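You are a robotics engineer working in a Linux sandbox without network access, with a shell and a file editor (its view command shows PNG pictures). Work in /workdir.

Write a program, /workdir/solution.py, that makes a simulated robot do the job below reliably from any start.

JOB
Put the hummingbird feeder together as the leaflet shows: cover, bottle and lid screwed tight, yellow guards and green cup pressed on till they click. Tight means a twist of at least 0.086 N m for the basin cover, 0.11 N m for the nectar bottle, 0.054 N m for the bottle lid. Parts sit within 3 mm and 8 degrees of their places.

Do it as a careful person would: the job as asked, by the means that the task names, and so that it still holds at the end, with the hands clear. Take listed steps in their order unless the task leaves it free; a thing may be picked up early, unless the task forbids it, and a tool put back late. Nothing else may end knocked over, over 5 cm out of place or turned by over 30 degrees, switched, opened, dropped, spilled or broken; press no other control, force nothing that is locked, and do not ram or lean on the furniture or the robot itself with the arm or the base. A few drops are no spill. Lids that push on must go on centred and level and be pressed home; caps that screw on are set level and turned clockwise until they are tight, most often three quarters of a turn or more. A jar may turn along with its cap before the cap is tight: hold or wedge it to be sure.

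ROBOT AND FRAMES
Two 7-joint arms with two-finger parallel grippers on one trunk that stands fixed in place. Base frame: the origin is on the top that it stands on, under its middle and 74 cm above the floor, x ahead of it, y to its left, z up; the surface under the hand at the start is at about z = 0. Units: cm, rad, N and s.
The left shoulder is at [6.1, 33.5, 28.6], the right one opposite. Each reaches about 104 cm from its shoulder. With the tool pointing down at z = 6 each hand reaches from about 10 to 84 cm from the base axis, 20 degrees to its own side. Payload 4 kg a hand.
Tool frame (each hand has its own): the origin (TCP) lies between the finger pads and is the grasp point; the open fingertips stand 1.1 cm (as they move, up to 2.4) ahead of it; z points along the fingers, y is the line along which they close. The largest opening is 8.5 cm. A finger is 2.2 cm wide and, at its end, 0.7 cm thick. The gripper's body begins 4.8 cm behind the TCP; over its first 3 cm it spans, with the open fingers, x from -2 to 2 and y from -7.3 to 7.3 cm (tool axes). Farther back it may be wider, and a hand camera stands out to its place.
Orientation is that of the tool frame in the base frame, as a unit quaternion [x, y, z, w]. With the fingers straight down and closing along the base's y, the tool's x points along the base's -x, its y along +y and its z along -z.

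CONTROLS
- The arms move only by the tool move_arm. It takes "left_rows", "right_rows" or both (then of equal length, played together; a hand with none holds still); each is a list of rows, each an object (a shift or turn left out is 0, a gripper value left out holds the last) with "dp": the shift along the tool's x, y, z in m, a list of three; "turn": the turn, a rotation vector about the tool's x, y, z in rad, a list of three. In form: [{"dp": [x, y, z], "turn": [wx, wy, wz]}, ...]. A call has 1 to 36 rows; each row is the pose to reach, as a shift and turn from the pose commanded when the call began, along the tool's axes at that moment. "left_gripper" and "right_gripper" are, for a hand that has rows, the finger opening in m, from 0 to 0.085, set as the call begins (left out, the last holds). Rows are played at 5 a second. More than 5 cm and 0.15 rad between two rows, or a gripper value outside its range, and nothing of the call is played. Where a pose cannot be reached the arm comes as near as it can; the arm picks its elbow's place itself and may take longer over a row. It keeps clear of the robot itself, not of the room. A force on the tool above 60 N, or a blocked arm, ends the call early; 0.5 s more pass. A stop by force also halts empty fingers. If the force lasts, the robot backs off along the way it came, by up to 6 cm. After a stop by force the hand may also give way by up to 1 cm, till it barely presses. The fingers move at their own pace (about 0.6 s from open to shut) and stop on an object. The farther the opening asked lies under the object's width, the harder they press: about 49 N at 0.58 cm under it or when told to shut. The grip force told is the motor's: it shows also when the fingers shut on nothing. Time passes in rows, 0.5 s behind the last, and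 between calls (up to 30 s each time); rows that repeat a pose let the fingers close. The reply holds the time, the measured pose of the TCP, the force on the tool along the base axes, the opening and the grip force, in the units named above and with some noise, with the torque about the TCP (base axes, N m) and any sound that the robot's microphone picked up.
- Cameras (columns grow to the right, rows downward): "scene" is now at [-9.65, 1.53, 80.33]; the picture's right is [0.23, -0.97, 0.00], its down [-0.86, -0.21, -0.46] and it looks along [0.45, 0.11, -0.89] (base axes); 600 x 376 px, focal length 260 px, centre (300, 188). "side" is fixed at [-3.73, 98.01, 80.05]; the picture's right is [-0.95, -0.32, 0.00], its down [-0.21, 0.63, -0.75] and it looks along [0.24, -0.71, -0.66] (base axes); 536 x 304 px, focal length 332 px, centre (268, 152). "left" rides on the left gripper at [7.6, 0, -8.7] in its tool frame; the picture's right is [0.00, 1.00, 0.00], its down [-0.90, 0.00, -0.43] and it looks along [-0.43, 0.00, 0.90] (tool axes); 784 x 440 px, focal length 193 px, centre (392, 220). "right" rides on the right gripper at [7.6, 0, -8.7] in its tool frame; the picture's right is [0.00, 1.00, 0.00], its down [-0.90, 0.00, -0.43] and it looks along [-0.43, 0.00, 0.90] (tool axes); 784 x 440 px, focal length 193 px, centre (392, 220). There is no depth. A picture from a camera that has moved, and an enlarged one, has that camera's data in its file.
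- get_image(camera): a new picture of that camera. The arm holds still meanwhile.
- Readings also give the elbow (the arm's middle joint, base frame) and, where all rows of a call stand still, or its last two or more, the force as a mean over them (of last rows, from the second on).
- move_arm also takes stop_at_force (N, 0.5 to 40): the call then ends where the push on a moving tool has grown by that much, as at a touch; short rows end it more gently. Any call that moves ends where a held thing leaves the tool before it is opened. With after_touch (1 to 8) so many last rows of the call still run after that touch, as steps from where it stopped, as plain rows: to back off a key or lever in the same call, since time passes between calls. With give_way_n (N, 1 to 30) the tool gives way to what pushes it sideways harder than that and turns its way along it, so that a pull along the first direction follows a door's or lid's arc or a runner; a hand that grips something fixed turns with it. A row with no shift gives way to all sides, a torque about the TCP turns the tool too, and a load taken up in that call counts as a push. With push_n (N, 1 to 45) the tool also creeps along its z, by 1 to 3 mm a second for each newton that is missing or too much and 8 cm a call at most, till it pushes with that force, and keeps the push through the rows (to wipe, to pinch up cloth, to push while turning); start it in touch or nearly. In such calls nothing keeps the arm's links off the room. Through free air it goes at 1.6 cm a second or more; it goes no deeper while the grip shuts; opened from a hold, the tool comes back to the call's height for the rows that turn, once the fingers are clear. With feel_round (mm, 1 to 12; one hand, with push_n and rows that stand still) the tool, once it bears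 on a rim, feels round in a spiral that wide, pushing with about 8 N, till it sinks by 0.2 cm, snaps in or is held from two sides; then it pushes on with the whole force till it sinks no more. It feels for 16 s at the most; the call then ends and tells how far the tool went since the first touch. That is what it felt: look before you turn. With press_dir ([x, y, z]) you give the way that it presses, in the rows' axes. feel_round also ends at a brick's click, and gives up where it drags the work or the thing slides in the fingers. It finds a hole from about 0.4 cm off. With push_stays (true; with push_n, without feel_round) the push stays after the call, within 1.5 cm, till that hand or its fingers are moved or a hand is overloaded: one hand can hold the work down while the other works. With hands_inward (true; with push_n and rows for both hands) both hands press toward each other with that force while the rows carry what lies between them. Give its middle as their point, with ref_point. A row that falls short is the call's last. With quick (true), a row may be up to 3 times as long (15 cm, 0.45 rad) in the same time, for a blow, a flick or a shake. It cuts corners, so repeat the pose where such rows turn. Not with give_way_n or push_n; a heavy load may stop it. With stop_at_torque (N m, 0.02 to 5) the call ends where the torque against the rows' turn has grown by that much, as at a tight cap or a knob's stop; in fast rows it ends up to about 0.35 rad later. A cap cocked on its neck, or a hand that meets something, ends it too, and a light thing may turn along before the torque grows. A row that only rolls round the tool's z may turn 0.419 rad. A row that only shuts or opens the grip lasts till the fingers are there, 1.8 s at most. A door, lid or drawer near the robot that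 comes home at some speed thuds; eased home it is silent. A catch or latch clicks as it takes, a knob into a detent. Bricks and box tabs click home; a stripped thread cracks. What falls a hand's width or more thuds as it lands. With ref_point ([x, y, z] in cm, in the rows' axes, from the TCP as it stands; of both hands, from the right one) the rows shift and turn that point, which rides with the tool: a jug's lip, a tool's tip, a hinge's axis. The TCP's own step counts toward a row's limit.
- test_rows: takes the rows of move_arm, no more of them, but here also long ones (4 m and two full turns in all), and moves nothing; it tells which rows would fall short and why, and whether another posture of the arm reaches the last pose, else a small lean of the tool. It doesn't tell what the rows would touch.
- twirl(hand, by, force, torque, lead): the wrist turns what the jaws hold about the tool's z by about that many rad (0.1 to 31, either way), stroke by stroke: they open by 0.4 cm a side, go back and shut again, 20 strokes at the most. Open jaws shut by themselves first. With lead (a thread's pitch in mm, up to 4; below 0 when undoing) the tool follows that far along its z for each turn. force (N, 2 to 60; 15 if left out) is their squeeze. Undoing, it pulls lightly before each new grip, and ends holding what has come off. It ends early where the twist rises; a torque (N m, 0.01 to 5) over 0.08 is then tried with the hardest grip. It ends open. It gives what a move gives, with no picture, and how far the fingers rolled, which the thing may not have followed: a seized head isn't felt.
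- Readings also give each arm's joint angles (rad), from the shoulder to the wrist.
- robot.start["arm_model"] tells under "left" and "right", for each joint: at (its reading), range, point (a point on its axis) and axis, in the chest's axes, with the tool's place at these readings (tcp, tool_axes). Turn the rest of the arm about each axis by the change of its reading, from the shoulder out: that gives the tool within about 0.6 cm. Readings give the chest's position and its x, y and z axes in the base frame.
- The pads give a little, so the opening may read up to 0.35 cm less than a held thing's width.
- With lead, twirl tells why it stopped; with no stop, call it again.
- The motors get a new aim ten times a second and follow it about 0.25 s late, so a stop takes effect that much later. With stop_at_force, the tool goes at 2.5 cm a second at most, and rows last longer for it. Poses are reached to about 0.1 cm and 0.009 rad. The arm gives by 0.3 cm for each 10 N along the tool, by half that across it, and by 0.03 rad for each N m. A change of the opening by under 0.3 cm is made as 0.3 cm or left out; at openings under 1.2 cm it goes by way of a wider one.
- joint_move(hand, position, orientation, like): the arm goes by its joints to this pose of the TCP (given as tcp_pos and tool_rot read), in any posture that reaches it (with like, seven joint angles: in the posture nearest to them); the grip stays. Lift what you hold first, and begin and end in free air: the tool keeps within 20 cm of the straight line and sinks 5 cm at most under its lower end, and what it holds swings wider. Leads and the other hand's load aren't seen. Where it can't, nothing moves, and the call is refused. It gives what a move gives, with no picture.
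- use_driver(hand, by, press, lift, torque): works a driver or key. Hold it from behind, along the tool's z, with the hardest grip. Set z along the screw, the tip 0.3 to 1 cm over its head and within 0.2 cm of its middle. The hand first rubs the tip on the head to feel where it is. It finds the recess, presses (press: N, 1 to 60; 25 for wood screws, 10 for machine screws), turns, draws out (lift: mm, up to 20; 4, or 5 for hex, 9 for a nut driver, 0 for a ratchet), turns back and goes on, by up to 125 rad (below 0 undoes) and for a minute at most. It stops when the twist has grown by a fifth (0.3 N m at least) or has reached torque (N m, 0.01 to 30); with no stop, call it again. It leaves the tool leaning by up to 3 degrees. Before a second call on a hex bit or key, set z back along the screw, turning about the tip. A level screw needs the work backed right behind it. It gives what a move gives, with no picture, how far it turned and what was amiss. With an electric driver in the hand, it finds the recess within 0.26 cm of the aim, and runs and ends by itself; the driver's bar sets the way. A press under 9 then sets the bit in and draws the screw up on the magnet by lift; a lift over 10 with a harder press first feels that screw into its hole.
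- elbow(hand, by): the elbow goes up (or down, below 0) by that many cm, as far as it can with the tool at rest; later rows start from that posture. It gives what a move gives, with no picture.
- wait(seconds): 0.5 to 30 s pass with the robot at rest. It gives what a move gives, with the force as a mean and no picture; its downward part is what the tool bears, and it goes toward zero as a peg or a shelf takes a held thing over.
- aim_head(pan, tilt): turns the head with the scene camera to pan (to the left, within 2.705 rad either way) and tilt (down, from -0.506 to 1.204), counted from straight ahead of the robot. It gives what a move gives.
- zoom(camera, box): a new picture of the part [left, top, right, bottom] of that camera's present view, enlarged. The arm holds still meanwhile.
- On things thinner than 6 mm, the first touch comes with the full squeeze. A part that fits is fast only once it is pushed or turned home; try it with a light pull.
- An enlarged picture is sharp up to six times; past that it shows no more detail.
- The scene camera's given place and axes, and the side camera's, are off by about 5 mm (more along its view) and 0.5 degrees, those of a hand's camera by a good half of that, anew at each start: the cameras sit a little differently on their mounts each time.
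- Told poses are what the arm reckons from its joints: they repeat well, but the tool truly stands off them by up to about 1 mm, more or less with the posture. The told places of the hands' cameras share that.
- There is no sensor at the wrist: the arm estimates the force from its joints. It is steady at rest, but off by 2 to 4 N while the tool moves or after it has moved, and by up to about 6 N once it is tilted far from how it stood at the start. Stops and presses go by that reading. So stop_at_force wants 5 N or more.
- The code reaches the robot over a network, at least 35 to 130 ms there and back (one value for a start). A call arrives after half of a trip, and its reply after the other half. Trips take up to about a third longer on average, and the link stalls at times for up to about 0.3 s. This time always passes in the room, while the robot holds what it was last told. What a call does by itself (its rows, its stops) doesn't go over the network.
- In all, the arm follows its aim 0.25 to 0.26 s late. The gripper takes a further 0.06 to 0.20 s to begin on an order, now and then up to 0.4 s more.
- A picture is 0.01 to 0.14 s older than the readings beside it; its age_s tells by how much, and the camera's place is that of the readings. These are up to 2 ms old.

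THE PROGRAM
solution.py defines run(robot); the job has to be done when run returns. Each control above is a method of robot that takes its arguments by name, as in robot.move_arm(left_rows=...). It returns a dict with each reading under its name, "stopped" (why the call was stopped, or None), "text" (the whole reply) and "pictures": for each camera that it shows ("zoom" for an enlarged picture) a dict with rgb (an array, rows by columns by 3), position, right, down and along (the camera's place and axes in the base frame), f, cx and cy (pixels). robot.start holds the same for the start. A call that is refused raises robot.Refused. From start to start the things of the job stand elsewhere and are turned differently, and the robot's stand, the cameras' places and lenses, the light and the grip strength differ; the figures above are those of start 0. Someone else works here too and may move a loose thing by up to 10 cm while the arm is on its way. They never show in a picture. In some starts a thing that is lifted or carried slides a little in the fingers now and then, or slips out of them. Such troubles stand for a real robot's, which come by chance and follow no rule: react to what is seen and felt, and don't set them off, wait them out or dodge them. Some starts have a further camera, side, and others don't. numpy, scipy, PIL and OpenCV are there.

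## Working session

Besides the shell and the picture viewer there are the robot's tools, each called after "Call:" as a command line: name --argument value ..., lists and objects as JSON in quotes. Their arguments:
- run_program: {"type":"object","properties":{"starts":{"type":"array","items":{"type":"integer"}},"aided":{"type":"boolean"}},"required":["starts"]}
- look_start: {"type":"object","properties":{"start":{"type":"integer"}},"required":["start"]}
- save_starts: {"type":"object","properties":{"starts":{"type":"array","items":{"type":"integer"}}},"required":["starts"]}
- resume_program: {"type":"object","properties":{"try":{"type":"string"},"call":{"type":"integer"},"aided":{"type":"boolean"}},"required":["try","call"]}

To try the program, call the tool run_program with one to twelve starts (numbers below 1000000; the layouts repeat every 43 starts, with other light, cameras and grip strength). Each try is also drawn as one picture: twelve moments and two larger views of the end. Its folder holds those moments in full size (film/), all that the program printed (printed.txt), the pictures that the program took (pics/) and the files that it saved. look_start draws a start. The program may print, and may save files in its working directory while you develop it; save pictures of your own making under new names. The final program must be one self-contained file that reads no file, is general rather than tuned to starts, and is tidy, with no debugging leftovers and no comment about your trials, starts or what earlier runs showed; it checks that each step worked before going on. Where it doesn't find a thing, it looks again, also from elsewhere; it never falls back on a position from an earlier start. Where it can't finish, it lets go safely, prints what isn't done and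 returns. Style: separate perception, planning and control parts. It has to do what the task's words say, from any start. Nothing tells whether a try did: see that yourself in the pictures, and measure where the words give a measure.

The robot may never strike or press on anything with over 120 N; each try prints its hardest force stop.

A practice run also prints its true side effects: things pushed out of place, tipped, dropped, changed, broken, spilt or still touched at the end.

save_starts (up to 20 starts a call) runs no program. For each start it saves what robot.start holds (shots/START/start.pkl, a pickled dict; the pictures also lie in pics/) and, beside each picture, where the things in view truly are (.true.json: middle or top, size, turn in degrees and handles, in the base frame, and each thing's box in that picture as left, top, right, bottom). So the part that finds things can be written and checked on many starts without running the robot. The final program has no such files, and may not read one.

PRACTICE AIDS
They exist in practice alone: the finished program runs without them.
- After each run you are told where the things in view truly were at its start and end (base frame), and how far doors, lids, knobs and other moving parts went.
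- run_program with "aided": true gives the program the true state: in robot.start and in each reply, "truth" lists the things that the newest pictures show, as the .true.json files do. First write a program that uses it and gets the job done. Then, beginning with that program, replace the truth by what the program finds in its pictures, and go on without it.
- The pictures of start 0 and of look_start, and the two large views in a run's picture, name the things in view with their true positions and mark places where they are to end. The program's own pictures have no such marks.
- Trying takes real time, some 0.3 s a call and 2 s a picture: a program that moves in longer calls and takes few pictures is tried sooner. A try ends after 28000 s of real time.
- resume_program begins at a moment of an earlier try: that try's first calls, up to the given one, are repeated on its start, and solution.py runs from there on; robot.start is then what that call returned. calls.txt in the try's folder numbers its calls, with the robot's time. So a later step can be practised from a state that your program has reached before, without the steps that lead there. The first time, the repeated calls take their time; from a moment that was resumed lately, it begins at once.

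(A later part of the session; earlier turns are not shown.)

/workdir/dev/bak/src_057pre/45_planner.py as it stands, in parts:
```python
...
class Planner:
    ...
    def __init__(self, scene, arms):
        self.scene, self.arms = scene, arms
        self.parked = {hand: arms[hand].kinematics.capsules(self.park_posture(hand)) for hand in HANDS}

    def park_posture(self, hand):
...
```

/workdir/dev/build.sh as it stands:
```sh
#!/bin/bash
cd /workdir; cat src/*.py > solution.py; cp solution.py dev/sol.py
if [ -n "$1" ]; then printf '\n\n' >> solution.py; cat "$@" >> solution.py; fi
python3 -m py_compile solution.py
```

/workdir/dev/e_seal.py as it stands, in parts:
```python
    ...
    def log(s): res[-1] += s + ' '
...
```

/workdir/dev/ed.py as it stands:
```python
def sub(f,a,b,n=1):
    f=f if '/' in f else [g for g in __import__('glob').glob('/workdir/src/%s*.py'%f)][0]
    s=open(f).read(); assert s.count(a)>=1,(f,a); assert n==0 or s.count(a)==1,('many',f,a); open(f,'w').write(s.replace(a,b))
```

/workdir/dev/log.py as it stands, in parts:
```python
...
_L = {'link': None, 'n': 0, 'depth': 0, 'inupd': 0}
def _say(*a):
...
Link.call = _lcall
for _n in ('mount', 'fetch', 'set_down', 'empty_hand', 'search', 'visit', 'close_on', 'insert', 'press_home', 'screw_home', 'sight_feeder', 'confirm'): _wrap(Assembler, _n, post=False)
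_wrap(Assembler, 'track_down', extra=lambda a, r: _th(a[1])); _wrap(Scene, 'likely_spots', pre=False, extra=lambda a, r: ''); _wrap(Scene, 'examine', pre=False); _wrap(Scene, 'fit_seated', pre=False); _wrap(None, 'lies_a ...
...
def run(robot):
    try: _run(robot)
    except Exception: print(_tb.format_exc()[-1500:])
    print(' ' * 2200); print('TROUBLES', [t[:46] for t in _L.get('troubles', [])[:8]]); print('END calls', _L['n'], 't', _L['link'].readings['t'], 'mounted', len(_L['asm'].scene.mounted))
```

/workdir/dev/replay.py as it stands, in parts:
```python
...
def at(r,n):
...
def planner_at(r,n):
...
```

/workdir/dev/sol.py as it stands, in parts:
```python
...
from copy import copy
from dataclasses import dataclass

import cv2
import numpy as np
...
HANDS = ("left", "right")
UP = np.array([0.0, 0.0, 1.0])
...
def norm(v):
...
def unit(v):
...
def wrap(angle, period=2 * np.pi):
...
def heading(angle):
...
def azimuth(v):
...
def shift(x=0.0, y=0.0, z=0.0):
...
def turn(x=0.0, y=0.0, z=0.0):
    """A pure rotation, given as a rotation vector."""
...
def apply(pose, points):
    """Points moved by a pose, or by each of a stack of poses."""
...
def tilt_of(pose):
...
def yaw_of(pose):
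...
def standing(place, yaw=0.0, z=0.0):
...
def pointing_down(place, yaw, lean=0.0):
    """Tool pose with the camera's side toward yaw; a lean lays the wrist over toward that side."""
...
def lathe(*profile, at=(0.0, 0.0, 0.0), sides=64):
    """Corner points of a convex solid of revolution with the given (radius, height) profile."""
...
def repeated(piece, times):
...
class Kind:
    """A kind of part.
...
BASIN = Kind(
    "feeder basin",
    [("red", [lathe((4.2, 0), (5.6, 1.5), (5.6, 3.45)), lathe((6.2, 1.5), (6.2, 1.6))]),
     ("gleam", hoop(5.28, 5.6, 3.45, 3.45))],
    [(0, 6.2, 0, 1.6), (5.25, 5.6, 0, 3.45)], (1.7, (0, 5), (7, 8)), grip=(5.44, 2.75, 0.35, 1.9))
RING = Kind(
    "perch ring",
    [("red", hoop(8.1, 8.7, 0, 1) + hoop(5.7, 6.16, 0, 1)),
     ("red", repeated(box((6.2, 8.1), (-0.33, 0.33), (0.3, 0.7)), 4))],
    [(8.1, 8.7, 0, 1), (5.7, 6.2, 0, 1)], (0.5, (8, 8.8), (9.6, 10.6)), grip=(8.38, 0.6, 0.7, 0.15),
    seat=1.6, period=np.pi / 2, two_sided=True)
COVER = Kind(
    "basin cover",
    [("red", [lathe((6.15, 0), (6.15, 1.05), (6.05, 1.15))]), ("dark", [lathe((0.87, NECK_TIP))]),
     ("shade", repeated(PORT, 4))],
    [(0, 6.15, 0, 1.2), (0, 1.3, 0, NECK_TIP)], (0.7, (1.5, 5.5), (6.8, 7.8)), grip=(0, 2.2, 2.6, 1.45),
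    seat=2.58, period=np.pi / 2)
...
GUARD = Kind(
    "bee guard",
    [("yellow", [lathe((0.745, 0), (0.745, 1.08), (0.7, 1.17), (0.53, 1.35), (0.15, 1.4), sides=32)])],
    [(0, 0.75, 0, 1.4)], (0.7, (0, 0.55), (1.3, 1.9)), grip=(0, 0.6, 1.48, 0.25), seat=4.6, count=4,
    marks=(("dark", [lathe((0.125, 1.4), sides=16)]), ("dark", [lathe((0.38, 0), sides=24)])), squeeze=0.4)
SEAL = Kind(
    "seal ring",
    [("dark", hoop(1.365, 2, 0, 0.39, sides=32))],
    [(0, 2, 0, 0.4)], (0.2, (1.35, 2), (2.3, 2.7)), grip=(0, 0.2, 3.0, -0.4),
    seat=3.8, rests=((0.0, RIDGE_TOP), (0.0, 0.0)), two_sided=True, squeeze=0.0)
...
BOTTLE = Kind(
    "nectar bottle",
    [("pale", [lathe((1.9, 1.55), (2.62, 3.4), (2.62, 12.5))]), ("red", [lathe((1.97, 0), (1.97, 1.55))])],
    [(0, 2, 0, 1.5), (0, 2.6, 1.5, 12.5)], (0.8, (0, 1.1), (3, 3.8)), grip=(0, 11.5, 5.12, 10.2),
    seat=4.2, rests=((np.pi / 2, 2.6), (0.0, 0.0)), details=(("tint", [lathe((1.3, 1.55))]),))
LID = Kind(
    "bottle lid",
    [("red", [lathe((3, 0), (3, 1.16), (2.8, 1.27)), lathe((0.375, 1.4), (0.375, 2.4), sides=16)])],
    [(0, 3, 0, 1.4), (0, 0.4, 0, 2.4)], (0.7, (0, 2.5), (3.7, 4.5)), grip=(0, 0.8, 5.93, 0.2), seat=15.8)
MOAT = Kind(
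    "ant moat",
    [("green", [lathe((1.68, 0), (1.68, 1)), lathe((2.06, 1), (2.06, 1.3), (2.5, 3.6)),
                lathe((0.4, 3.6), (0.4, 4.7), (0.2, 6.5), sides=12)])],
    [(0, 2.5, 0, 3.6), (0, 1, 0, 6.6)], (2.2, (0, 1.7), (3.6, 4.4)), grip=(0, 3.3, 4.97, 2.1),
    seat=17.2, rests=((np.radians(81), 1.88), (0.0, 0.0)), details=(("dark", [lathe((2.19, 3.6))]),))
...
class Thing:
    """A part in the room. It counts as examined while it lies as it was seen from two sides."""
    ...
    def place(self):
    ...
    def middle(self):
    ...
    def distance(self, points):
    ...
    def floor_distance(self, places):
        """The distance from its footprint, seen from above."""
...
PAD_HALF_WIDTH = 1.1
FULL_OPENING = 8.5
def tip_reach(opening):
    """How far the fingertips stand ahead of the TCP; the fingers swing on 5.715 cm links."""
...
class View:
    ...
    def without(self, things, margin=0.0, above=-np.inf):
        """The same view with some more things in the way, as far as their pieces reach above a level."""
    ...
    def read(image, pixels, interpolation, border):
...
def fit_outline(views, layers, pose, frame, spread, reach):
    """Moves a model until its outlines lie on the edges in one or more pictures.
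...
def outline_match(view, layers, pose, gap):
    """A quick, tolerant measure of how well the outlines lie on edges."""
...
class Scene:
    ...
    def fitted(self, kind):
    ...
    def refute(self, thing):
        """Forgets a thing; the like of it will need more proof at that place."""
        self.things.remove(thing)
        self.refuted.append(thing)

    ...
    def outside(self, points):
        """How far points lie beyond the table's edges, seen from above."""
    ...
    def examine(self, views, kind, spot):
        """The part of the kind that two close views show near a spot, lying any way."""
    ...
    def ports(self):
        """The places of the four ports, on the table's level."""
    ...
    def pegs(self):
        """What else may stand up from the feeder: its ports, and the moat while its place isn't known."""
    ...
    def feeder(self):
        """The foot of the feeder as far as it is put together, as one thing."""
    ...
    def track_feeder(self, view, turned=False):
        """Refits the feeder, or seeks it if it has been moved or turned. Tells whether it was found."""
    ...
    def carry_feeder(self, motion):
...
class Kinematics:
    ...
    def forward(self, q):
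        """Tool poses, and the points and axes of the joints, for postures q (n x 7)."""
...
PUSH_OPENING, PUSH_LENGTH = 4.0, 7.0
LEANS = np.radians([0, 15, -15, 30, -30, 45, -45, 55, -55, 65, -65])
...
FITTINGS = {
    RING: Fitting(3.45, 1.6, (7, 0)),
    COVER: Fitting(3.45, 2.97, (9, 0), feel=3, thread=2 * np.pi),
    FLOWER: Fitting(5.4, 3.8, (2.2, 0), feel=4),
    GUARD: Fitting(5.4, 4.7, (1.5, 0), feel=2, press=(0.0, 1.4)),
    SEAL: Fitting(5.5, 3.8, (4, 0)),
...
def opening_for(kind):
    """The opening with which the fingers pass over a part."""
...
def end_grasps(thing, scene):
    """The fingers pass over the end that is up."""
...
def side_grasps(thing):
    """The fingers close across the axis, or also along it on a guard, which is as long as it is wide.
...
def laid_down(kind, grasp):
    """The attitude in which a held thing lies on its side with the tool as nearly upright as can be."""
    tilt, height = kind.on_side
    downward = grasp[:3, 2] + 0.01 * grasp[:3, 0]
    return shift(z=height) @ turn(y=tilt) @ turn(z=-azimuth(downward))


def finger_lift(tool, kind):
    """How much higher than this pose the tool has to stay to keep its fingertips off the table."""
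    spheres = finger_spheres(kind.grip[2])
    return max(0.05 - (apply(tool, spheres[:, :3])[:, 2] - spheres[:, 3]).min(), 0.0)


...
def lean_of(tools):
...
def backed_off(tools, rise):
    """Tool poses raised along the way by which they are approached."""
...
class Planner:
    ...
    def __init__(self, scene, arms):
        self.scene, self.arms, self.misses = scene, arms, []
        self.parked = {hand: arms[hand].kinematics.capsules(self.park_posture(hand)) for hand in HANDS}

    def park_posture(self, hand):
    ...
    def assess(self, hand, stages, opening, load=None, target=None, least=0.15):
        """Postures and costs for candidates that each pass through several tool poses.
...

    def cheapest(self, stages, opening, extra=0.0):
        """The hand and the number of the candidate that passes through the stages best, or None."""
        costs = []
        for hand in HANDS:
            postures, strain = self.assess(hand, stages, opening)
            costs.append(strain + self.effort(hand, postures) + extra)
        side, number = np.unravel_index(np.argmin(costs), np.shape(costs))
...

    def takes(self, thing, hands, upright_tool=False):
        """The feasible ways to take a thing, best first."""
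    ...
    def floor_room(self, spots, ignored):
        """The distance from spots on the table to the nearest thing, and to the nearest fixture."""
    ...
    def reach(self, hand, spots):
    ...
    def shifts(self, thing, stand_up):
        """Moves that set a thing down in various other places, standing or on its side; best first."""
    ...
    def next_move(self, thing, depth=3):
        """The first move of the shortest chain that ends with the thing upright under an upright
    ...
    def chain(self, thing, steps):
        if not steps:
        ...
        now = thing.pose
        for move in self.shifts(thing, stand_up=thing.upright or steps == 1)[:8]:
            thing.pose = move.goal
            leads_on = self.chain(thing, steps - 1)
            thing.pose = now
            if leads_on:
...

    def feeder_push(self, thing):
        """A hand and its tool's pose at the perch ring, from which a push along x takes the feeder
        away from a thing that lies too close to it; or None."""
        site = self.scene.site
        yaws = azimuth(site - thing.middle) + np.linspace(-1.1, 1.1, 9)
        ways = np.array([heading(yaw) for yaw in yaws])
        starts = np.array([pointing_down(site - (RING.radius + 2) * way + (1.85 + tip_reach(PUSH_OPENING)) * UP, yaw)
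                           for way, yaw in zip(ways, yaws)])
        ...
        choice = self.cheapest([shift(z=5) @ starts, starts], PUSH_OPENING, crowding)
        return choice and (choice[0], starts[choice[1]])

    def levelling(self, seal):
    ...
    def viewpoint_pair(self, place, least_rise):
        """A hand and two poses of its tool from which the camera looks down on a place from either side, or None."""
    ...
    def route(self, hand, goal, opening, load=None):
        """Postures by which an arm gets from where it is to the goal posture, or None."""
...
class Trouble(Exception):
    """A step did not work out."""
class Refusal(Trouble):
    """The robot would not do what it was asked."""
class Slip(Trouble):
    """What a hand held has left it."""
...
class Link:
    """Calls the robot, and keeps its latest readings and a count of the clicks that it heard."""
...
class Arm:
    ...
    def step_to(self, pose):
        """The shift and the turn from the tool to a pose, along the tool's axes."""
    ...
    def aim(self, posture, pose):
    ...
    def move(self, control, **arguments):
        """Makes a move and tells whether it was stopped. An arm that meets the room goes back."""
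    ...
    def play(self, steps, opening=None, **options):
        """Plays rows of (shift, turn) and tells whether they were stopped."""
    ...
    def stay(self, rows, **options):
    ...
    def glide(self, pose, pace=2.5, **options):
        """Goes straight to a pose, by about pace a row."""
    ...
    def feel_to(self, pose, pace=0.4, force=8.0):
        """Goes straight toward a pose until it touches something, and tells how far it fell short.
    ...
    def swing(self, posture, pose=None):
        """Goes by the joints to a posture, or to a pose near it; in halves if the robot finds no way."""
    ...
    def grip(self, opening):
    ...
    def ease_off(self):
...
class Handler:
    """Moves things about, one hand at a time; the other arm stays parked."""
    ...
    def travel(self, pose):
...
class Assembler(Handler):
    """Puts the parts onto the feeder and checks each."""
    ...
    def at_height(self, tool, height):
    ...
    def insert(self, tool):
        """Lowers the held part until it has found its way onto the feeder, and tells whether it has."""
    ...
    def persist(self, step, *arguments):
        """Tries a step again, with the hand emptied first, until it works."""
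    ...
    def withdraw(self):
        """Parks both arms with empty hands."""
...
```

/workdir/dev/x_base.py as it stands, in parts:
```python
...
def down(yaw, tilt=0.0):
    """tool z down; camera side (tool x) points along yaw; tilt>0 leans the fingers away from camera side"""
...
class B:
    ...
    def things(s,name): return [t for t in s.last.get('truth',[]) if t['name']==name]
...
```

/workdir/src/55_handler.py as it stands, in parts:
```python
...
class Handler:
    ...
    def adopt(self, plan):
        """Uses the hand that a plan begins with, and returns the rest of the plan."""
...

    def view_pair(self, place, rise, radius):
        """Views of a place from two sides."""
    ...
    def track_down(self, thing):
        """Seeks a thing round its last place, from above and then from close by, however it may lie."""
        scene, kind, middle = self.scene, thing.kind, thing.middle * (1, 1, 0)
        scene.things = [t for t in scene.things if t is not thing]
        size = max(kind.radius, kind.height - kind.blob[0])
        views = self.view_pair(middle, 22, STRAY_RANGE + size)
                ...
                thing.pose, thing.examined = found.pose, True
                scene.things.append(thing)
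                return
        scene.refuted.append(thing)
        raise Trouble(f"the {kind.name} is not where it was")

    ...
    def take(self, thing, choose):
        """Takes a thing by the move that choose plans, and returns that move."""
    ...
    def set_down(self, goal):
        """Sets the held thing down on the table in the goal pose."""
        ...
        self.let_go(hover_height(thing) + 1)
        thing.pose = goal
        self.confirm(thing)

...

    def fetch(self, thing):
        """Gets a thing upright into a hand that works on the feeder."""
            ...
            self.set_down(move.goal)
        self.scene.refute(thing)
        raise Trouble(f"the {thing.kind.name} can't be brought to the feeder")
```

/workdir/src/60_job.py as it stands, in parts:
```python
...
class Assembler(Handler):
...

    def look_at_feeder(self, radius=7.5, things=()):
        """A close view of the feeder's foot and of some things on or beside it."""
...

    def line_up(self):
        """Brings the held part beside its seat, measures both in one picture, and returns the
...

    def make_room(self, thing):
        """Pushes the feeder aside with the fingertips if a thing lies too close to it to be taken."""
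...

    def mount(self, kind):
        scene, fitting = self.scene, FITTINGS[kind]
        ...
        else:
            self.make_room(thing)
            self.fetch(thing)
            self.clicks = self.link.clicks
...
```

```bash
cd /workdir && cp -r src dev/bak/src_064 && python3 - <<'EOF'
import sys; sys.path.insert(0,'dev')
from ed import sub
# --- parts
sub('20','''    marks: those that tell which end is up.
''','''    marks: those that tell which end is up.
    edgewise: the layers that it shows instead when it stands on edge.
''')
sub('20','''    marks: tuple = ()
''','''    marks: tuple = ()
    edgewise: tuple = ()
''')
sub('20','''    @property
    def pieces(self):''','''    def looks(self, pose, details=True):
        """Its layers when it lies in a pose."""
        if self.edgewise and abs(pose[2, 2]) < 0.8:
            return list(self.edgewise)
        return [*self.layers, *self.details, *self.marks] if details else self.layers

    @property
    def pieces(self):''')
sub('20','''FLOWER = Kind(
    "port flower",
    [("white", [lathe((1.1, 0.75))] + repeated(lathe((0.52, 0.75), at=(0.96, 0, 0), sides=20), 6))],
''','''PETALS = [lathe((1.1, 0.75))] + repeated(lathe((0.52, 0.75), at=(0.96, 0, 0), sides=20), 6)
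FLOWER = Kind(
    "port flower",
    [("white", PETALS)],
''')
sub('20','''two_sided=True,
    squeeze=0.4)
GUARD''','''two_sided=True,
    edgewise=(("white", [np.vstack([piece, piece * (1, 1, 0)]) for piece in PETALS]),), squeeze=0.4)
GUARD''')
# --- vision
sub('30','''    layers = [*kind.layers, *kind.details, *kind.marks]

    def best_matches(poses, gap, count):
        return sorted(poses, key=lambda pose: -sum(outline_match(view, kind.layers, pose, gap) for view in views))[:count]
''','''    def best_matches(poses, gap, count):
        matches = [sum(outline_match(view, kind.looks(pose, False), pose, gap) for view in views) for pose in poses]
        return [poses[i] for i in np.argsort(matches)[::-1][:count]]
''')
sub('30','''        return fit_outline(views, layers, pose, pose @ shift(z=kind.blob[0]), spread, reach)''','''        return fit_outline(views, kind.looks(pose), pose, pose @ shift(z=kind.blob[0]), spread, reach)''')
sub('30','''    kind = thing.kind
    fit = fit_outline([view], [*kind.layers, *kind.details, *kind.marks], thing.pose, thing.pose, (1, 1, 0, 0, 0, 0), 0.5)
''','''    fit = fit_outline([view], thing.kind.looks(thing.pose), thing.pose, thing.pose, (1, 1, 0, 0, 0, 0), 0.5)
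''')
# --- planner
sub('45','''def grasp_pose(point''','''def width_of(kind, grasp):
    """How wide a part is between the fingers."""
    return kind.height if abs(grasp[2, 1]) > 0.7 else kind.grip[2]


def grasp_pose(point''')
sub('45','''{BOTTLE: (9.7, 8.2, 6.3), GUARD''','''{BOTTLE: (9.7, 8.2, 6.3, 4.4), GUARD''')
sub('45','''def grasps(thing, scene):
    """All ways to hold a thing, as tool poses."""
    level = abs(thing.pose[2, 2])
    return np.array((end_grasps(thing, scene) if level > 0.5 else []) + (side_grasps(thing) if level < 0.9 else []))
''','''def face_grasps(thing):
    """The fingers take a flat part that stands on edge by its faces, near the top."""
    kind, axis = thing.kind, thing.pose[:3, 2]
    frame = shift(*thing.middle) @ turn(z=azimuth(axis)) @ turn(y=-np.arcsin(axis[2]))
    return [frame @ grasp_pose((kind.radius - 0.5) * UP, kind.radius - depth, kind.height, yaw, lean)
            for yaw in (-np.pi / 2, np.pi / 2) for lean in LEANS[:7] for depth in (1.2, 0.8)]


def grasps(thing, scene):
    """All ways to hold a thing, as tool poses."""
    level = abs(thing.pose[2, 2])
    tools = (end_grasps(thing, scene) if level > 0.5 else []) + (side_grasps(thing) if level < 0.9 else [])
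    return np.array(tools + (face_grasps(thing) if level < 0.75 and thing.kind in (FLOWER, SEAL) else []))
''')
sub('45','strain += 30 * np.maximum','strain += 40 * np.maximum')
sub('45','''for i in np.flatnonzero(np.isfinite(costs))]
        return sorted(moves''','''for i in np.flatnonzero(costs < HOPELESS)]
        return sorted(moves''')
sub('45','''LOOK_GAP = 1.5
''','''LOOK_GAP = 1.5
# A grasp costs this much only where the arm has already been held up or the fingers have often missed.
HOPELESS = 12.0
''')
sub('45','''        tools = np.array([pointing_down(seal.middle, azimuth(side * high), side * tilt / 2) for side in (1, -1)])
        tools = tools @ shift(z=0.5 - tip_reach(2 * SEAL.radius))
        stages = [shift(z=rise) @ poses for rise, poses in ((4, tools), (2, tools), (2, motion @ tools))]
        choice = self.cheapest(stages, opening_for(SEAL))
''','''        ways = np.array([(side, skew, share) for side in (1, -1) for skew in (0, -0.3, 0.3) for share in np.arange(5) / 4])
        tools = np.array([pointing_down(seal.middle, azimuth(side * high) + skew, side * share * tilt)
                          for side, skew, share in ways]) @ shift(z=0.5 - tip_reach(2 * SEAL.radius))
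        stages = [shift(z=rise) @ poses for rise, poses in ((4, tools), (2, tools), (2, motion @ tools))]
        choice = self.cheapest(stages, SEAL_RELEASE, 10 * np.abs(ways[:, 1]) + 4 * np.abs(ways[:, 2] - 0.5))
''')
sub('45','''PUSH_OPENING, PUSH_LENGTH = 4.0, 7.0
''','''PUSH_OPENING, PUSH_LENGTH = 4.0, 7.0
# Opened this wide, the fingers pass between the seal and the guards.
SEAL_RELEASE = 4.5
''')
sub('45','''        rises, yaws = np.repeat(least_rise + np.array([0, 5, 12]), 12), np.tile(np.arange(12) * np.pi / 6, 3)
        pairs = [np.array([pointing_down(place + rise * UP, yaw) @ shift(-5, side * 0.4 * (rise + 9))
                           for rise, yaw in zip(rises, yaws)]) for side in (-1, 1)]
        choice = self.cheapest(pairs, FULL_OPENING, 0.2 * rises)
''','''        ways = np.array([(least_rise + more, yaw, lean) for more in (0, 5, 12) for yaw in np.arange(12) * np.pi / 6
                         for lean in (0, -0.45, 0.45, -0.8)])
        pairs = [np.array([pointing_down(place, yaw, lean) @ shift(-5, side * 0.4 * (rise + 9), -rise)
                           for rise, yaw, lean in ways]) for side in (-1, 1)]
        choice = self.cheapest(pairs, FULL_OPENING, 0.2 * ways[:, 0] + 7 * np.abs(ways[:, 2]))
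''')
# --- control
sub('50','''        """Goes by the joints to a posture, or to a pose near it; in halves if the robot finds no way."""
        try:
            self.move("joint_move", **self.aim(posture, self.kinematics.forward(posture)[0][0] if pose is None else pose))
        except Refusal:
            if np.abs(posture - self.joints).max() < 0.4:
                raise
            self.swing((self.joints + posture) / 2)
            self.swing(posture, pose)
''','''        """Goes by the joints to a posture, or to a pose near it. If the robot finds no way,
        it goes in halves, and short pieces in a straight line."""
        pose = self.kinematics.forward(posture)[0][0] if pose is None else pose
        try:
            self.move("joint_move", **self.aim(posture, pose))
        except Refusal:
            before = np.abs(posture - self.joints).max()
            if before < 0.4:
                self.glide(pose)
                if norm(self.step_to(pose)[:3]) > 1:
                    raise
            else:
                self.swing((self.joints + posture) / 2)
                if np.abs(posture - self.joints).max() > 0.8 * before:
                    raise
                self.swing(posture, pose)
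''')
sub('55','''        route = self.planner.route(arm.hand, posture, arm.opening, self.load)
        if route is None:
            arm.bumps.append(posture)
            raise Trouble(f"the {arm.hand} arm has no clear way")
        for via in route[:-1]:
            arm.swing(via)
        arm.swing(posture, pose)
''','''        route = self.planner.route(arm.hand, posture, arm.opening, self.load)
        try:
            if route is None:
                raise Refusal(f"the {arm.hand} arm has no clear way")
            for via in route[:-1]:
                arm.swing(via)
            arm.swing(posture, pose)
        except Refusal:
            arm.bumps.append(posture)
            raise
''')
sub('50','"""The robot would not do what it was asked."""','"""The robot would not do what it was asked, or there is no way to do it."""')
sub('55','''        thing.examined = False
        self.planner.misses.append(tool)''','''        thing.examined, self.grasp = False, grasp
        self.planner.misses.append(tool)''')
sub('55','''        self.arm.stay(6, opening=kind.grip[2] - kind.squeeze)
''','''        width = width_of(kind, self.grasp)
        self.arm.stay(6, opening=width - (kind.squeeze if width > 1 else 0.9))
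''')
sub('55','''        width = kind.grip[2]
        return max''','''        width = width_of(kind, self.grasp)
        return max''')
sub('55','self.arm.grip(4.5 if thing.kind is SEAL','self.arm.grip(SEAL_RELEASE if thing.kind is SEAL')
sub('60','''        """Rests the squeezed seal on the neck and lets it spring round as it goes down."""''','''        """Rests the squeezed seal on the neck and lets it spring round."""''')
sub('60','''        arm.feel_to(self.at_height(arm.pose, SEAL.seat + 0.45), 0.2, 5)
        if self.underside > SEAL.seat + 0.8:
            arm.stay(3, push_n=8, feel_round=2)
            arm.ease_off()
''','''        self.slide_seal_down()

    def slide_seal_down(self):
        """Wiggles the seal down the neck, but only if that is inside it and keeps it round."""
        if self.arm.opening > 3.7:
            self.arm.play([np.array([0.15 * np.sin(i * np.pi / 2), 0, 0.04 * i, 0, 0, 0]) for i in range(1, 9)])
            self.arm.feel_to(shift(z=-0.45) @ self.arm.pose, 0.2, 5)
''')
sub('60','''        arm.grip(opening_for(SEAL))
        self.travel(shift(z=4) @ tool)''','''        arm.grip(SEAL_RELEASE)
        self.travel(shift(z=4) @ tool)''')
sub('60','''        arm.feel_to(shift(z=-0.7) @ arm.pose, 0.2, 5)
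''','''        self.slide_seal_down()
''')
EOF
dev/build.sh dev/log.py; cat > /tmp/c.py <<'EOF'
import sys; sys.path.insert(0,'/workdir/dev')
from replay import *
def show(M): return [(m.hand[0],round(m.cost,1),int(np.degrees(lean_of(m.grasp))),round(m.grasp[2,3],1)) for m in M[:6]]
def ex(r,a,b,kind,spot):
    v1=at(r,a)[0]; v2,sc,d=at(r,b); t0=time.time(); f=sc.examine([v1,v2],kind,np.array(spot)); print(r,kind,f.middle.round(2),np.degrees(tilt_of(f.pose)).round(),np.degrees(azimuth(f.pose[:3,2])).round(),round(f.score,2),round(time.time()-t0,1))
    P,sc,d=planner_at(r,b); sc.things.append(f); t0=time.time()
    print('  takes',show(P.takes(f,HANDS)),len(P.shifts(f,True)),len(P.shifts(f,False))); m=P.next_move(f); print('  next',m and (show([m]),None if m.goal is None else (m.goal[:3,3].round(),np.degrees(tilt_of(m.goal)).round())),round(time.time()-t0,1))
ex('62_12',449,451,BOTTLE,[13.1,-1.3,2.7]); ex('62_14',134,136,FLOWER,[39.7,-10.3,3.5]); ex('62_2',387,389,SEAL,[34.5,-23.2,5.9])
P,sc,d=planner_at('62_10',485); print(P.viewpoint_pair(np.array([19.2,-32.3,0]),22)[1][0][:3,3], P.viewpoint_pair(np.array([18.3,-34.9,2]),12)[0])
EOF
python3 /tmp/c.py
```

```text
62_12 nectar bottle [10.41  3.26  2.6 ] 90.0 128.0 0.55 1.5
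  takes [('l', np.float64(3.0), 135, np.float64(4.3)), ('l', np.float64(5.1), 135, np.float64(3.6)), ('r', np.float64(5.2), 155, np.float64(4.2)), ('l', np.float64(5.4), 135, np.float64(3.6)), ('l', np.float64(5.5), 119, np.float64(3.9)), ('r', np.float64(5.7), 119, np.float64(3.9))] 0 43
  next ([('l', np.float64(5.1), 135, np.float64(4.3))], (array([28., -4.,  3.]), np.float64(90.0))) 4.4
62_14 port flower [ 39.33 -10.37   3.59] 90.0 95.0 0.64 0.3
  takes [('l', np.float64(1.6), 90, np.float64(0.4)), ('l', np.float64(1.6), 90, np.float64(0.4)), ('l', np.float64(1.9), 90, np.float64(0.4)), ('r', np.float64(1.9), 90, np.float64(0.4)), ('l', np.float64(1.9), 90, np.float64(0.4)), ('l', np.float64(1.9), 90, np.float64(0.4))] 0 23
  next ([('l', np.float64(1.9), 90, np.float64(0.4))], (array([32., -0.,  2.]), np.float64(90.0))) 2.4
62_2 seal ring [ 34.56 -23.6    5.87] 90.0 -69.0 0.76 0.5
  takes [('l', np.float64(0.9), 90, np.float64(0.2)), ('l', np.float64(1.1), 90, np.float64(0.2)), ('l', np.float64(1.2), 90, np.float64(0.2)), ('l', np.float64(1.2), 90, np.float64(0.2)), ('r', np.float64(1.3), 90, np.float64(0.2)), ('l', np.float64(1.4), 90, np.float64(0.2))] 0 29
  next None 2.7
[ 10.99478811 -21.71184388  21.98466392] left
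```

```bash
cd /workdir && python3 - <<'EOF'
import sys; sys.path.insert(0,'dev')
from ed import sub
sub('45','''    """The attitude in which a held thing lies on its side with the tool as nearly upright as can be."""
    tilt, height = kind.on_side
''','''    """The attitude in which a held thing lies on its side with the tool as nearly upright as can be.
    A flat one is set on its edge with a lean."""
    tilt, height = (TOPPLING_TILT, kind.radius * np.sin(TOPPLING_TILT)) if kind.two_sided else kind.on_side
''')
sub('45','''def finger_lift(''','''def end_pose(kind, goal):
    """How a part comes to lie that is let go in the goal pose."""
    return standing(goal[:3, 3], yaw_of(goal)) if kind.two_sided else goal


def finger_lift(''')
sub('45','''SEAL_RELEASE = 4.5
''','''SEAL_RELEASE = 4.5
TOPPLING_TILT = np.radians(70)
''')
sub('45','''            thing.pose = move.goal
''','''            thing.pose = end_pose(thing.kind, move.goal)
''')
sub('55','''        thing.pose = goal
''','''        thing.pose = end_pose(thing.kind, goal)
''')
sub('45','''    def cheapest(self, stages, opening, extra=0.0):''','''    def cheapest(self, stages, opening, extra=0.0, target=None):''')
sub('45','''self.assess(hand, stages, opening)
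            costs.append''','''self.assess(hand, stages, opening, target=target)
            costs.append''')
sub('45','''        """A hand and its tool's pose at the perch ring, from which a push along x takes the feeder
        away from a thing that lies too close to it; or None."""
        site = self.scene.site
''','''        """A hand, its tool's pose at the perch ring and the push that takes the feeder away
        from a thing that lies too close to it; or None."""
        site = self.scene.site
        if not self.scene.fitted(COVER) or thing.middle[2] > RING.seat + 0.5 or thing.floor_distance(site) > RING.radius + 4:
            return None
''')
sub('45','''        return choice and (choice[0], starts[choice[1]])
''','''        return choice and (choice[0], starts[choice[1]], (PUSH_LENGTH + PUSH_GAP) * ways[choice[1]])

    def nudge(self, thing):
        """A hand, the pose of its shut fingers beside a thing that can't be taken, and the push that
        brings the thing more into the open; or None."""
        surface, size = apply(thing.pose, thing.kind.surface), max(thing.kind.radius, thing.kind.height / 2)
        low, top = max(surface[:, 2].min(), 0), min(surface[:, 2].max(), thing.middle[2] + 2)
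        starts, pushes, costs = [], [], []
        for way in map(heading, np.arange(12) * np.pi / 6):
            behind = ((thing.middle - surface) @ way).max() + PAD_HALF_WIDTH + PUSH_GAP / 2
            passed = thing.middle * (1, 1, 0) + np.outer(np.linspace(2, PUSH_LENGTH, 3), way)
            room = np.min([*self.floor_room(passed, [thing]), -self.scene.outside(passed)], axis=0)
            far = max(min(self.reach(hand, passed[-1]) for hand in HANDS) - 55, 0)
            crowding = np.maximum(size + 8 - room, 0).mean() + far + 3 * sum(way @ old > 0.9 for old in self.nudges[-3:])
            for share, yaw, lean in product((0.3, 0.65), np.arange(8) * np.pi / 4, (0, -0.5, 0.5, -0.9, 0.9)):
                tip = (thing.middle - behind * way) * (1, 1, 0) + (low + share * (top - low) + abs(lean)) * UP
                starts.append(pointing_down(tip, azimuth(way) + yaw, lean) @ shift(z=-tip_reach(0)))
                pushes.append((behind + PUSH_LENGTH - size) * way)
                costs.append(crowding + 2 * share + 2 * abs(lean) + 0.5 * abs(np.sin(yaw)) + 2 * abs(np.sin(2 * yaw)))
        starts, sweeps = np.array(starts), np.array([shift(*push / 3) for push in pushes])
        stages = [backed_off(starts, 5)] + [np.linalg.matrix_power(sweeps, thirds) @ starts for thirds in range(4)]
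        choice = self.cheapest(stages, 0.0, np.array(costs), thing)
        return choice and (choice[0], starts[choice[1]], pushes[choice[1]])
''')
sub('45','PUSH_OPENING, PUSH_LENGTH = 4.0, 7.0','PUSH_OPENING, PUSH_LENGTH, PUSH_GAP = 4.0, 7.0, 0.9')
sub('45','(RING.radius + 2) * way','(RING.radius + PAD_HALF_WIDTH + PUSH_GAP) * way')
sub('45','''        self.scene, self.arms, self.misses = scene, arms, []
''','''        self.scene, self.arms = scene, arms
        self.misses, self.nudges = [], []
''')
sub('10','from dataclasses import dataclass\n','from dataclasses import dataclass\nfrom itertools import product\n')
sub('45','''np.array([(side, skew, share) for side in (1, -1) for skew in (0, -0.3, 0.3) for share in np.arange(5) / 4])''','''np.array(list(product((1, -1), (0, -0.3, 0.3), np.arange(5) / 4)))''')
sub('45','''np.array([(least_rise + more, yaw, lean) for more in (0, 5, 12) for yaw in np.arange(12) * np.pi / 6
                         for lean in (0, -0.45, 0.45, -0.8)])''','''np.array(list(product(least_rise + np.array([0, 5, 12]), np.arange(12) * np.pi / 6, (0, -0.45, 0.45, -0.8))))''')
s=open('src/60_job.py').read()
a=s.index('    def make_room'); b=s.index('    def mount')
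open('src/60_job.py','w').write(s[:a]+s[b:])
sub('60','''            self.make_room(thing)
''','')
s=open('src/60_job.py').read()
a=s.index('    def look_at_feeder'); b=s.index('    def line_up')
look=s[a:b]; open('src/60_job.py','w').write(s[:a]+s[b:])
sub('55','    def view_pair(',look+'    def view_pair(')
s=open('src/55_handler.py').read()
a=s.index('    def fetch(')
open('src/55_handler.py','w').write(s[:a]+'''    def shove(self, plan, opening):
        """Pushes with the fingertips as planned, and returns the push as far as it was made."""
        start, push = self.adopt(plan)
        arm = self.arm
        arm.grip(opening)
        self.travel(backed_off(start, 5))
        made = 0.0
        if arm.feel_to(start) < 0.4:
            made = norm(push) - arm.feel_to(shift(*push) @ start)
            arm.glide(shift(*-unit(push)) @ arm.pose)
        arm.glide(backed_off(arm.pose, 8))
        return made * unit(push)

    def make_room(self, thing):
        """For a thing that the fingers can't get round: pushes the feeder away from it, or it into the open."""
        scene, plan = self.scene, self.planner.feeder_push(thing) if self.scene.mounted else None
        if plan:
            pushed = self.shove(plan, PUSH_OPENING)
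            scene.carry_feeder(shift(*pushed - PUSH_GAP * unit(pushed)))
            scene.track_feeder(self.look_at_feeder(12).without(scene.tower))
        else:
            plan = self.planner.nudge(thing)
            if plan is None:
                raise Trouble(f"the {thing.kind.name} is out of reach")
            self.planner.nudges.append(unit(plan[2]))
            self.shove(plan, 0.0)
        self.track_down(thing)

    def fetch(self, thing):
        """Gets a thing upright into a hand that works on the feeder."""
        for _ in range(8):
            move = self.take(thing, lambda: self.planner.next_move(thing))
            if move is None and thing.examined:
                self.make_room(thing)
            elif move is None:
                self.track_down(thing)
            elif move.goal is None:
                return
            else:
                self.set_down(move.goal)
        raise Trouble(f"the {thing.kind.name} can't be brought to the feeder")
''')
sub('55','''        scene.things = [t for t in scene.things if t is not thing]
''','''        scene.refute(thing)
''')
sub('55','''                scene.things.append(thing)
                return
        scene.refuted.append(thing)
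''','''                scene.things.append(scene.refuted.pop())
                return
''')
sub('35','''        self.things.remove(thing)
        self.refuted''','''        self.things = [t for t in self.things if t is not thing]
        self.refuted''')
sub('55','''        scene, plan = self.scene, self.planner.feeder_push(thing) if self.scene.mounted else None
''','''        scene, plan = self.scene, self.planner.feeder_push(thing)
''')
sub('45','''        site = self.scene.site
        if not self.scene.fitted(COVER) or thing.middle[2] > RING.seat + 0.5 or thing.floor_distance(site) > RING.radius + 4:
            return None
''','''        site = self.scene.site
        if not self.scene.fitted(COVER) or thing.middle[2] > RING.seat + 0.5 or thing.floor_distance(site) > RING.radius + 4:
            return None
''')
EOF
dev/build.sh dev/log.py; sed -i 's/round(m.cost,1)/float(round(m.cost,1))/; s/round(m.grasp\[2,3\],1)/float(round(m.grasp[2,3],1))/' /tmp/c.py
cat > dev/t_cover.py <<'EOF'
# coverage of stray poses by the planner
import sys; sys.path.insert(0,'/workdir/dev')
from replay import *
from multiprocessing import Pool
RUNS={'62_12':300,'62_14':200,'62_2':300,'62_10':300,'62_6':300,'62_11':300,'62_25':300}
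def one(seed):
    rng=np.random.default_rng(seed); r=list(RUNS)[seed%len(RUNS)]
    P,sc,d=planner_at(r,RUNS[r]); sc.held=None
    for h in HANDS: P.arms[h].joints=P.park_posture(h)
    kind=[BOTTLE,GUARD,MOAT,LID,FLOWER,SEAL][seed//len(RUNS)%6]
    sc.things=[t for t in sc.things if t in sc.mounted or t.kind is not kind]
    for _ in range(999):
        p=np.array([rng.uniform(-5,70),rng.uniform(-70,70),0]); 
        tilt,z={BOTTLE:BOTTLE.rests[0],GUARD:[GUARD.on_side,(np.pi,1.4)][rng.integers(2)],MOAT:MOAT.rests[0],LID:[(0,0),(np.pi-0.35,2.4)][rng.integers(2)]}.get(kind,(0,0))
        t=Thing(kind,standing(p,rng.uniform(0,6.3),z)@turn(y=tilt),examined=True); S=apply(t.pose,kind.surface)
        room,fixed=P.floor_room(S*(1,1,0),[]); 
        if min(P.reach(h,t.middle) for h in HANDS)<62 and sc.outside(S).max()<0 and fixed.min()>0 and room.min()>(0 if kind.height>1.5 else -2.5) and (min(room.min(),fixed.min()-4,-sc.outside(S).max())<3 or rng.random()<0.1): break
    t0=time.time(); size=max(kind.radius,kind.height-kind.blob[0])
    vp=P.viewpoint_pair(t.middle*(1,1,0),22) is not None, P.viewpoint_pair(t.middle,8+size) is not None
    sc.things.append(t); res='move' if P.next_move(t) else 'push' if P.feeder_push(t) else 'nudge' if P.nudge(t) else 'NONE'
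    return r,kind.name,res,vp,t.middle[:2].round().tolist(),round(tilt,1),'room %.1f fix %.1f edge %.1f'%(room.min(),fixed.min(),-sc.outside(S).max()),round(time.time()-t0)
if __name__=='__main__':
    from collections import Counter
    R=Pool(2).map(one,range(int(sys.argv[1])),4)
    print(sorted(Counter((r[1],r[2]) for r in R).items()))
    for r in R:
        if r[2]=='NONE' or not all(r[3]): print(r)
    print('max time',max(r[-1] for r in R))
EOF
python3 /tmp/c.py | grep next; OMP_NUM_THREADS=1 python3 dev/t_cover.py 252
```

```text
  next ([('l', 5.1, 135, 4.3)], (array([28., -4.,  3.]), np.float64(90.0))) 4.1
  next ([('l', 2.4, 90, 0.4)], (array([32.,  0.,  1.]), np.float64(70.0))) 2.6
  next ([('l', 1.8, 90, 0.2)], (array([ 50., -24.,   2.]), np.float64(70.0))) 2.4
[(('ant moat', 'move'), 38), (('ant moat', 'nudge'), 4), (('bee guard', 'NONE'), 13), (('bee guard', 'move'), 28), (('bee guard', 'push'), 1), (('bottle lid', 'move'), 39), (('bottle lid', 'nudge'), 3), (('nectar bottle', 'move'), 42), (('port flower', 'NONE'), 6), (('port flower', 'move'), 34), (('port flower', 'nudge'), 1), (('port flower', 'push'), 1), (('seal ring', 'NONE'), 2), (('seal ring', 'move'), 40)]
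('62_12', 'bee guard', 'NONE', (True, True), [63.0, 18.0], 1.6, 'room 33.9 fix 0.6 edge 20.1', 2)
('62_14', 'bee guard', 'NONE', (True, True), [9.0, -43.0], 3.1, 'room 17.8 fix 4.6 edge 1.4', 2)
('62_10', 'bee guard', 'NONE', (True, True), [67.0, -41.0], 3.1, 'room 23.2 fix 2.2 edge 1.4', 2)
('62_11', 'port flower', 'NONE', (True, True), [28.0, 10.0], 0, 'room -0.3 fix 20.9 edge 28.0', 2)
('62_10', 'seal ring', 'NONE', (True, True), [0.0, -37.0], 0, 'room 15.2 fix 0.3 edge 3.5', 2)
('62_14', 'port flower', 'NONE', (True, True), [14.0, 4.0], 0, 'room -2.0 fix 5.5 edge 34.6', 2)
('62_2', 'bee guard', 'NONE', (True, True), [7.0, 27.0], 1.6, 'room 23.2 fix 0.2 edge 14.9', 2)
('62_10', 'bee guard', 'NONE', (True, True), [20.0, -33.0], 3.1, 'room -0.2 fix 8.0 edge 8.9', 3)
('62_25', 'bee guard', 'NONE', (True, True), [46.0, -9.0], 3.1, 'room -1.6 fix 21.0 edge 12.7', 4)
('62_11', 'port flower', 'NONE', (True, True), [34.0, -28.0], 0, 'room -1.6 fix 21.5 edge 13.8', 2)
('62_25', 'bee guard', 'NONE', (True, True), [2.0, 37.0], 1.6, 'room 18.2 fix 0.2 edge 4.0', 2)
('62_2', 'bee guard', 'NONE', (True, True), [50.0, -3.0], 3.1, 'room -2.4 fix 31.2 edge 22.6', 4)
('62_6', 'bee guard', 'NONE', (True, True), [1.0, 30.0], 3.1, 'room 11.5 fix 0.3 edge 9.4', 3)
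('62_11', 'bee guard', 'NONE', (True, True), [35.0, -28.0], 3.1, 'room -0.9 fix 21.1 edge 13.8', 3)
('62_25', 'bee guard', 'NONE', (True, True), [54.0, 12.0], 3.1, 'room 12.7 fix 1.2 edge 22.3', 4)
('62_14', 'bee guard', 'NONE', (True, True), [4.0, -27.0], 1.6, 'room 1.3 fix 0.5 edge 8.8', 2)
('62_6', 'bee guard', 'NONE', (True, True), [29.0, -34.0], 1.6, 'room -0.9 fix 16.8 edge 20.2', 2)
('62_12', 'port flower', 'NONE', (True, True), [63.0, 18.0], 0, 'room 32.6 fix 0.3 edge 19.7', 2)
('62_2', 'port flower', 'NONE', (True, True), [47.0, -4.0], 0, 'room -1.5 fix 32.0 edge 24.3', 3)
('62_6', 'port flower', 'NONE', (True, True), [24.0, -25.0], 0, 'room -2.3 fix 13.4 edge 28.3', 2)
('62_6', 'seal ring', 'NONE', (True, True), [60.0, 57.0], 0, 'room 43.7 fix 0.0 edge 11.3', 2)
max time 11
```

```bash
cd /workdir && cat > dev/t_cover2.py <<'EOF'
# strays on and beside the feeder
import sys; sys.path.insert(0,'/workdir/dev')
from replay import *
from multiprocessing import Pool
RUNS={'62_12':300,'62_14':200,'62_2':300,'62_10':300,'62_6':300,'62_11':300,'62_25':300}
def one(seed):
    rng=np.random.default_rng(seed); r=list(RUNS)[seed%len(RUNS)]
    P,sc,d=planner_at(r,RUNS[r]); sc.held=None
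    for h in HANDS: P.arms[h].joints=P.park_posture(h)
    case=seed//len(RUNS)%6; kind=[GUARD,FLOWER,SEAL,GUARD,FLOWER,GUARD][case]
    sc.things=[t for t in sc.things if t in sc.mounted or t.kind is not kind]
    if kind is FLOWER: drop=sc.fitted(GUARD)+sc.fitted(FLOWER)[rng.integers(4):]
    elif kind is GUARD: drop=sc.fitted(GUARD)[rng.integers(4):]
    else: drop=[]
    sc.things=[t for t in sc.things if t not in drop]; sc.mounted=[t for t in sc.mounted if t not in drop]
    for _ in range(9999):
        rad,z0=[(rng.uniform(5.5,11),0)]*3+[(rng.uniform(1.5,5.9),3.8)]*2+[(rng.uniform(6.9,7.6),2.3)],0
        rad,z0=rad[case]; p=sc.site+rad*heading(rng.uniform(0,6.3))
        tilt,z={GUARD:[GUARD.on_side,(np.pi,1.4),(0,0)][rng.integers(3)]}.get(kind,(0,0))
        t=Thing(kind,standing(p,rng.uniform(0,6.3),z+z0)@turn(y=tilt),examined=True); S=apply(t.pose,kind.surface)
        if all(o.distance(S).min()>-0.03 for o in sc.things+sc.pegs() if o.kind is not BASIN or z0) and all(t.distance(o.place[None]+UP*1.6).min()>0.3 for o in sc.pegs()) and norm((S-sc.site)[:,:2]).min()>(0 if z0 else 4.6+0.7*kind.height): break
    t0=time.time(); sc.things.append(t); res='move' if P.next_move(t) else 'push' if P.feeder_push(t) else 'nudge' if P.nudge(t) else 'NONE'
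    return r,kind.name[-6:]+'%d'%z0,res,round(rad,1),round(tilt,1),int(np.degrees(wrap(azimuth(p-sc.site)-azimuth(sc.ports()[0]-sc.site),np.pi/2))),int(np.degrees(wrap(yaw_of(t.pose)-azimuth(p-sc.site)))),round(time.time()-t0)
if __name__=='__main__':
    from collections import Counter
    R=Pool(2).map(one,range(int(sys.argv[1])),4)
    print(sorted(Counter((r[1],r[2]) for r in R).items()))
    for r in R:
        if r[2]=='NONE': print(r)
EOF
OMP_NUM_THREADS=1 python3 dev/t_cover2.py 210
```

```text
[((' guard0', 'move'), 16), ((' guard0', 'push'), 19), ((' guard2', 'move'), 35), ((' guard3', 'move'), 34), ((' guard3', 'nudge'), 1), (('flower0', 'move'), 8), (('flower0', 'push'), 27), (('flower3', 'NONE'), 1), (('flower3', 'move'), 34), (('l ring0', 'move'), 13), (('l ring0', 'push'), 22)]
('62_11', 'flower3', 'NONE', 3.5, 0, -27, 150, 2)
```

```bash
cd /workdir && cat > dev/e_drop.py <<'EOF'

_D = {'count': {}, 'events': [], 'rng': None}
_follow = Handler.follow
def _dfollow(self, arm, posture, pose=None):
    t, rng = self.scene.held, _D['rng']
    if t and arm.carrying and pose is not None and _D['count'].get(t, 0) < 1 and rng.random() < (0.3 if t.kind in (BASIN, RING, COVER) else 0.55):
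        route = self.planner.route(arm.hand, posture, arm.opening, self.load)
        if route:
            _D['count'][t] = _D['count'].get(t, 0) + 1
            for via in route[:-1]: arm.swing(via)
            a = arm.joints; L = max(norm(pose[:3, 3] - arm.pose[:3, 3]), 1)
            left = rng.uniform(0, L) if rng.random() < 0.6 else rng.uniform(0, min(L, 9))
            f1, f0 = 1 - left / L, max(1 - (left + 3) / L, 0)
            if f0 > 0.02: arm.swing(a + f0 * (posture - a))
            end = arm.kinematics.forward(a + f1 * (posture - a))[0][0]; end[:3, :3] = arm.pose[:3, :3]
            arm.carrying = False
            arm.play(np.outer([0.5, 1], arm.step_to(end)), opening=arm.opening + 0.8)
            _D['events'].append([_L['n'], t.kind.name.split()[-1]]); _say('DROP', t.kind.name)
            raise Slip('forced')
    return _follow(self, arm, posture, pose)
Handler.follow = _dfollow
_td = Assembler.track_down
def _dtd(self, thing):
    e = _D['events'][-1] if _D['events'] else []
    try: _td(self, thing); ok = True
    except Trouble: ok = False; raise
    finally:
        if len(e) == 2:
            r = norm((thing.middle - self.scene.site)[:2]) if self.scene.mounted else 99
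            e.append('r%.0fz%.1ft%.0f' % (r, thing.middle[2], np.degrees(tilt_of(thing.pose))) if ok else 'LOST')
Assembler.track_down = _dtd
def _run(robot):
    A = Assembler(Link(robot)); _D['rng'] = np.random.default_rng(int(1e3 * robot.start['left_tcp_pos'][0] + 1e5 * robot.start['right_tcp_pos'][1]) % 99991 + _SEED)
    out = []
    def note(fail=''):
        if _D['events']: e = _D['events'][0]; out.append('%d %s %s +%d %s' % (e[0], e[1], ','.join(x[2] for x in _D['events'] if len(x) > 2), _L['n'] - e[0], fail))
        elif fail: out.append('%d %s' % (_L['n'], fail))
        _D['events'] = []
    try:
        A.persist(A.begin); A.persist(A.place_basin); note()
        for kind in FITTINGS:
            try:
                while len(A.scene.fitted(kind)) < kind.count:
                    A.persist(A.mount, kind)
                    if FITTINGS[kind].press: A.persist(A.press_home)
                    note()
            except Trouble as e:
                note('FAIL %s' % e)
                if kind not in (FLOWER, GUARD, SEAL): break
        A.withdraw()
    finally:
        _L['troubles'] = [t for t in _L.get('troubles', []) if 'forced' not in t]
        print('RESULTS', '; '.join(out))
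_SEED = 0
EOF
cat > dev/res.sh <<'EOF'
#!/bin/bash
for d in /workdir/runs/$(printf %03d $1)_start*; do echo "$(basename $d): $(grep -h '^RESULTS' $d/printed.txt | cut -c9-)"; grep -h -A12 "^Traceback" $d/printed.txt | tail -6; grep -h "!! TROUBLE" $d/printed.txt | grep -v forced | awk '{n=$1; $1=$2=$3=$4=$5=""; s=substr($0,6,44); if (s!=l) printf "%s %s|", n, s; l=s} END{print ""}' | cut -c1-${2:-600}; done
EOF
chmod +x dev/res.sh
python3 - <<'EOF'
import sys; sys.path.insert(0,'/workdir/dev')
from ed import sub
f='/workdir/dev/log.py'
sub(f,"'sight_feeder', 'confirm')","'sight_feeder', 'confirm', 'make_room', 'shove', 'level_seal')")
sub(f,"print(' ' * 2200); print('TROUBLES', [t[:46] for t in _L.get('troubles', [])[:8]]); ","print(' ' * 2200); ")
EOF
dev/build.sh dev/log.py dev/e_drop.py
```

```text
(no output)
```

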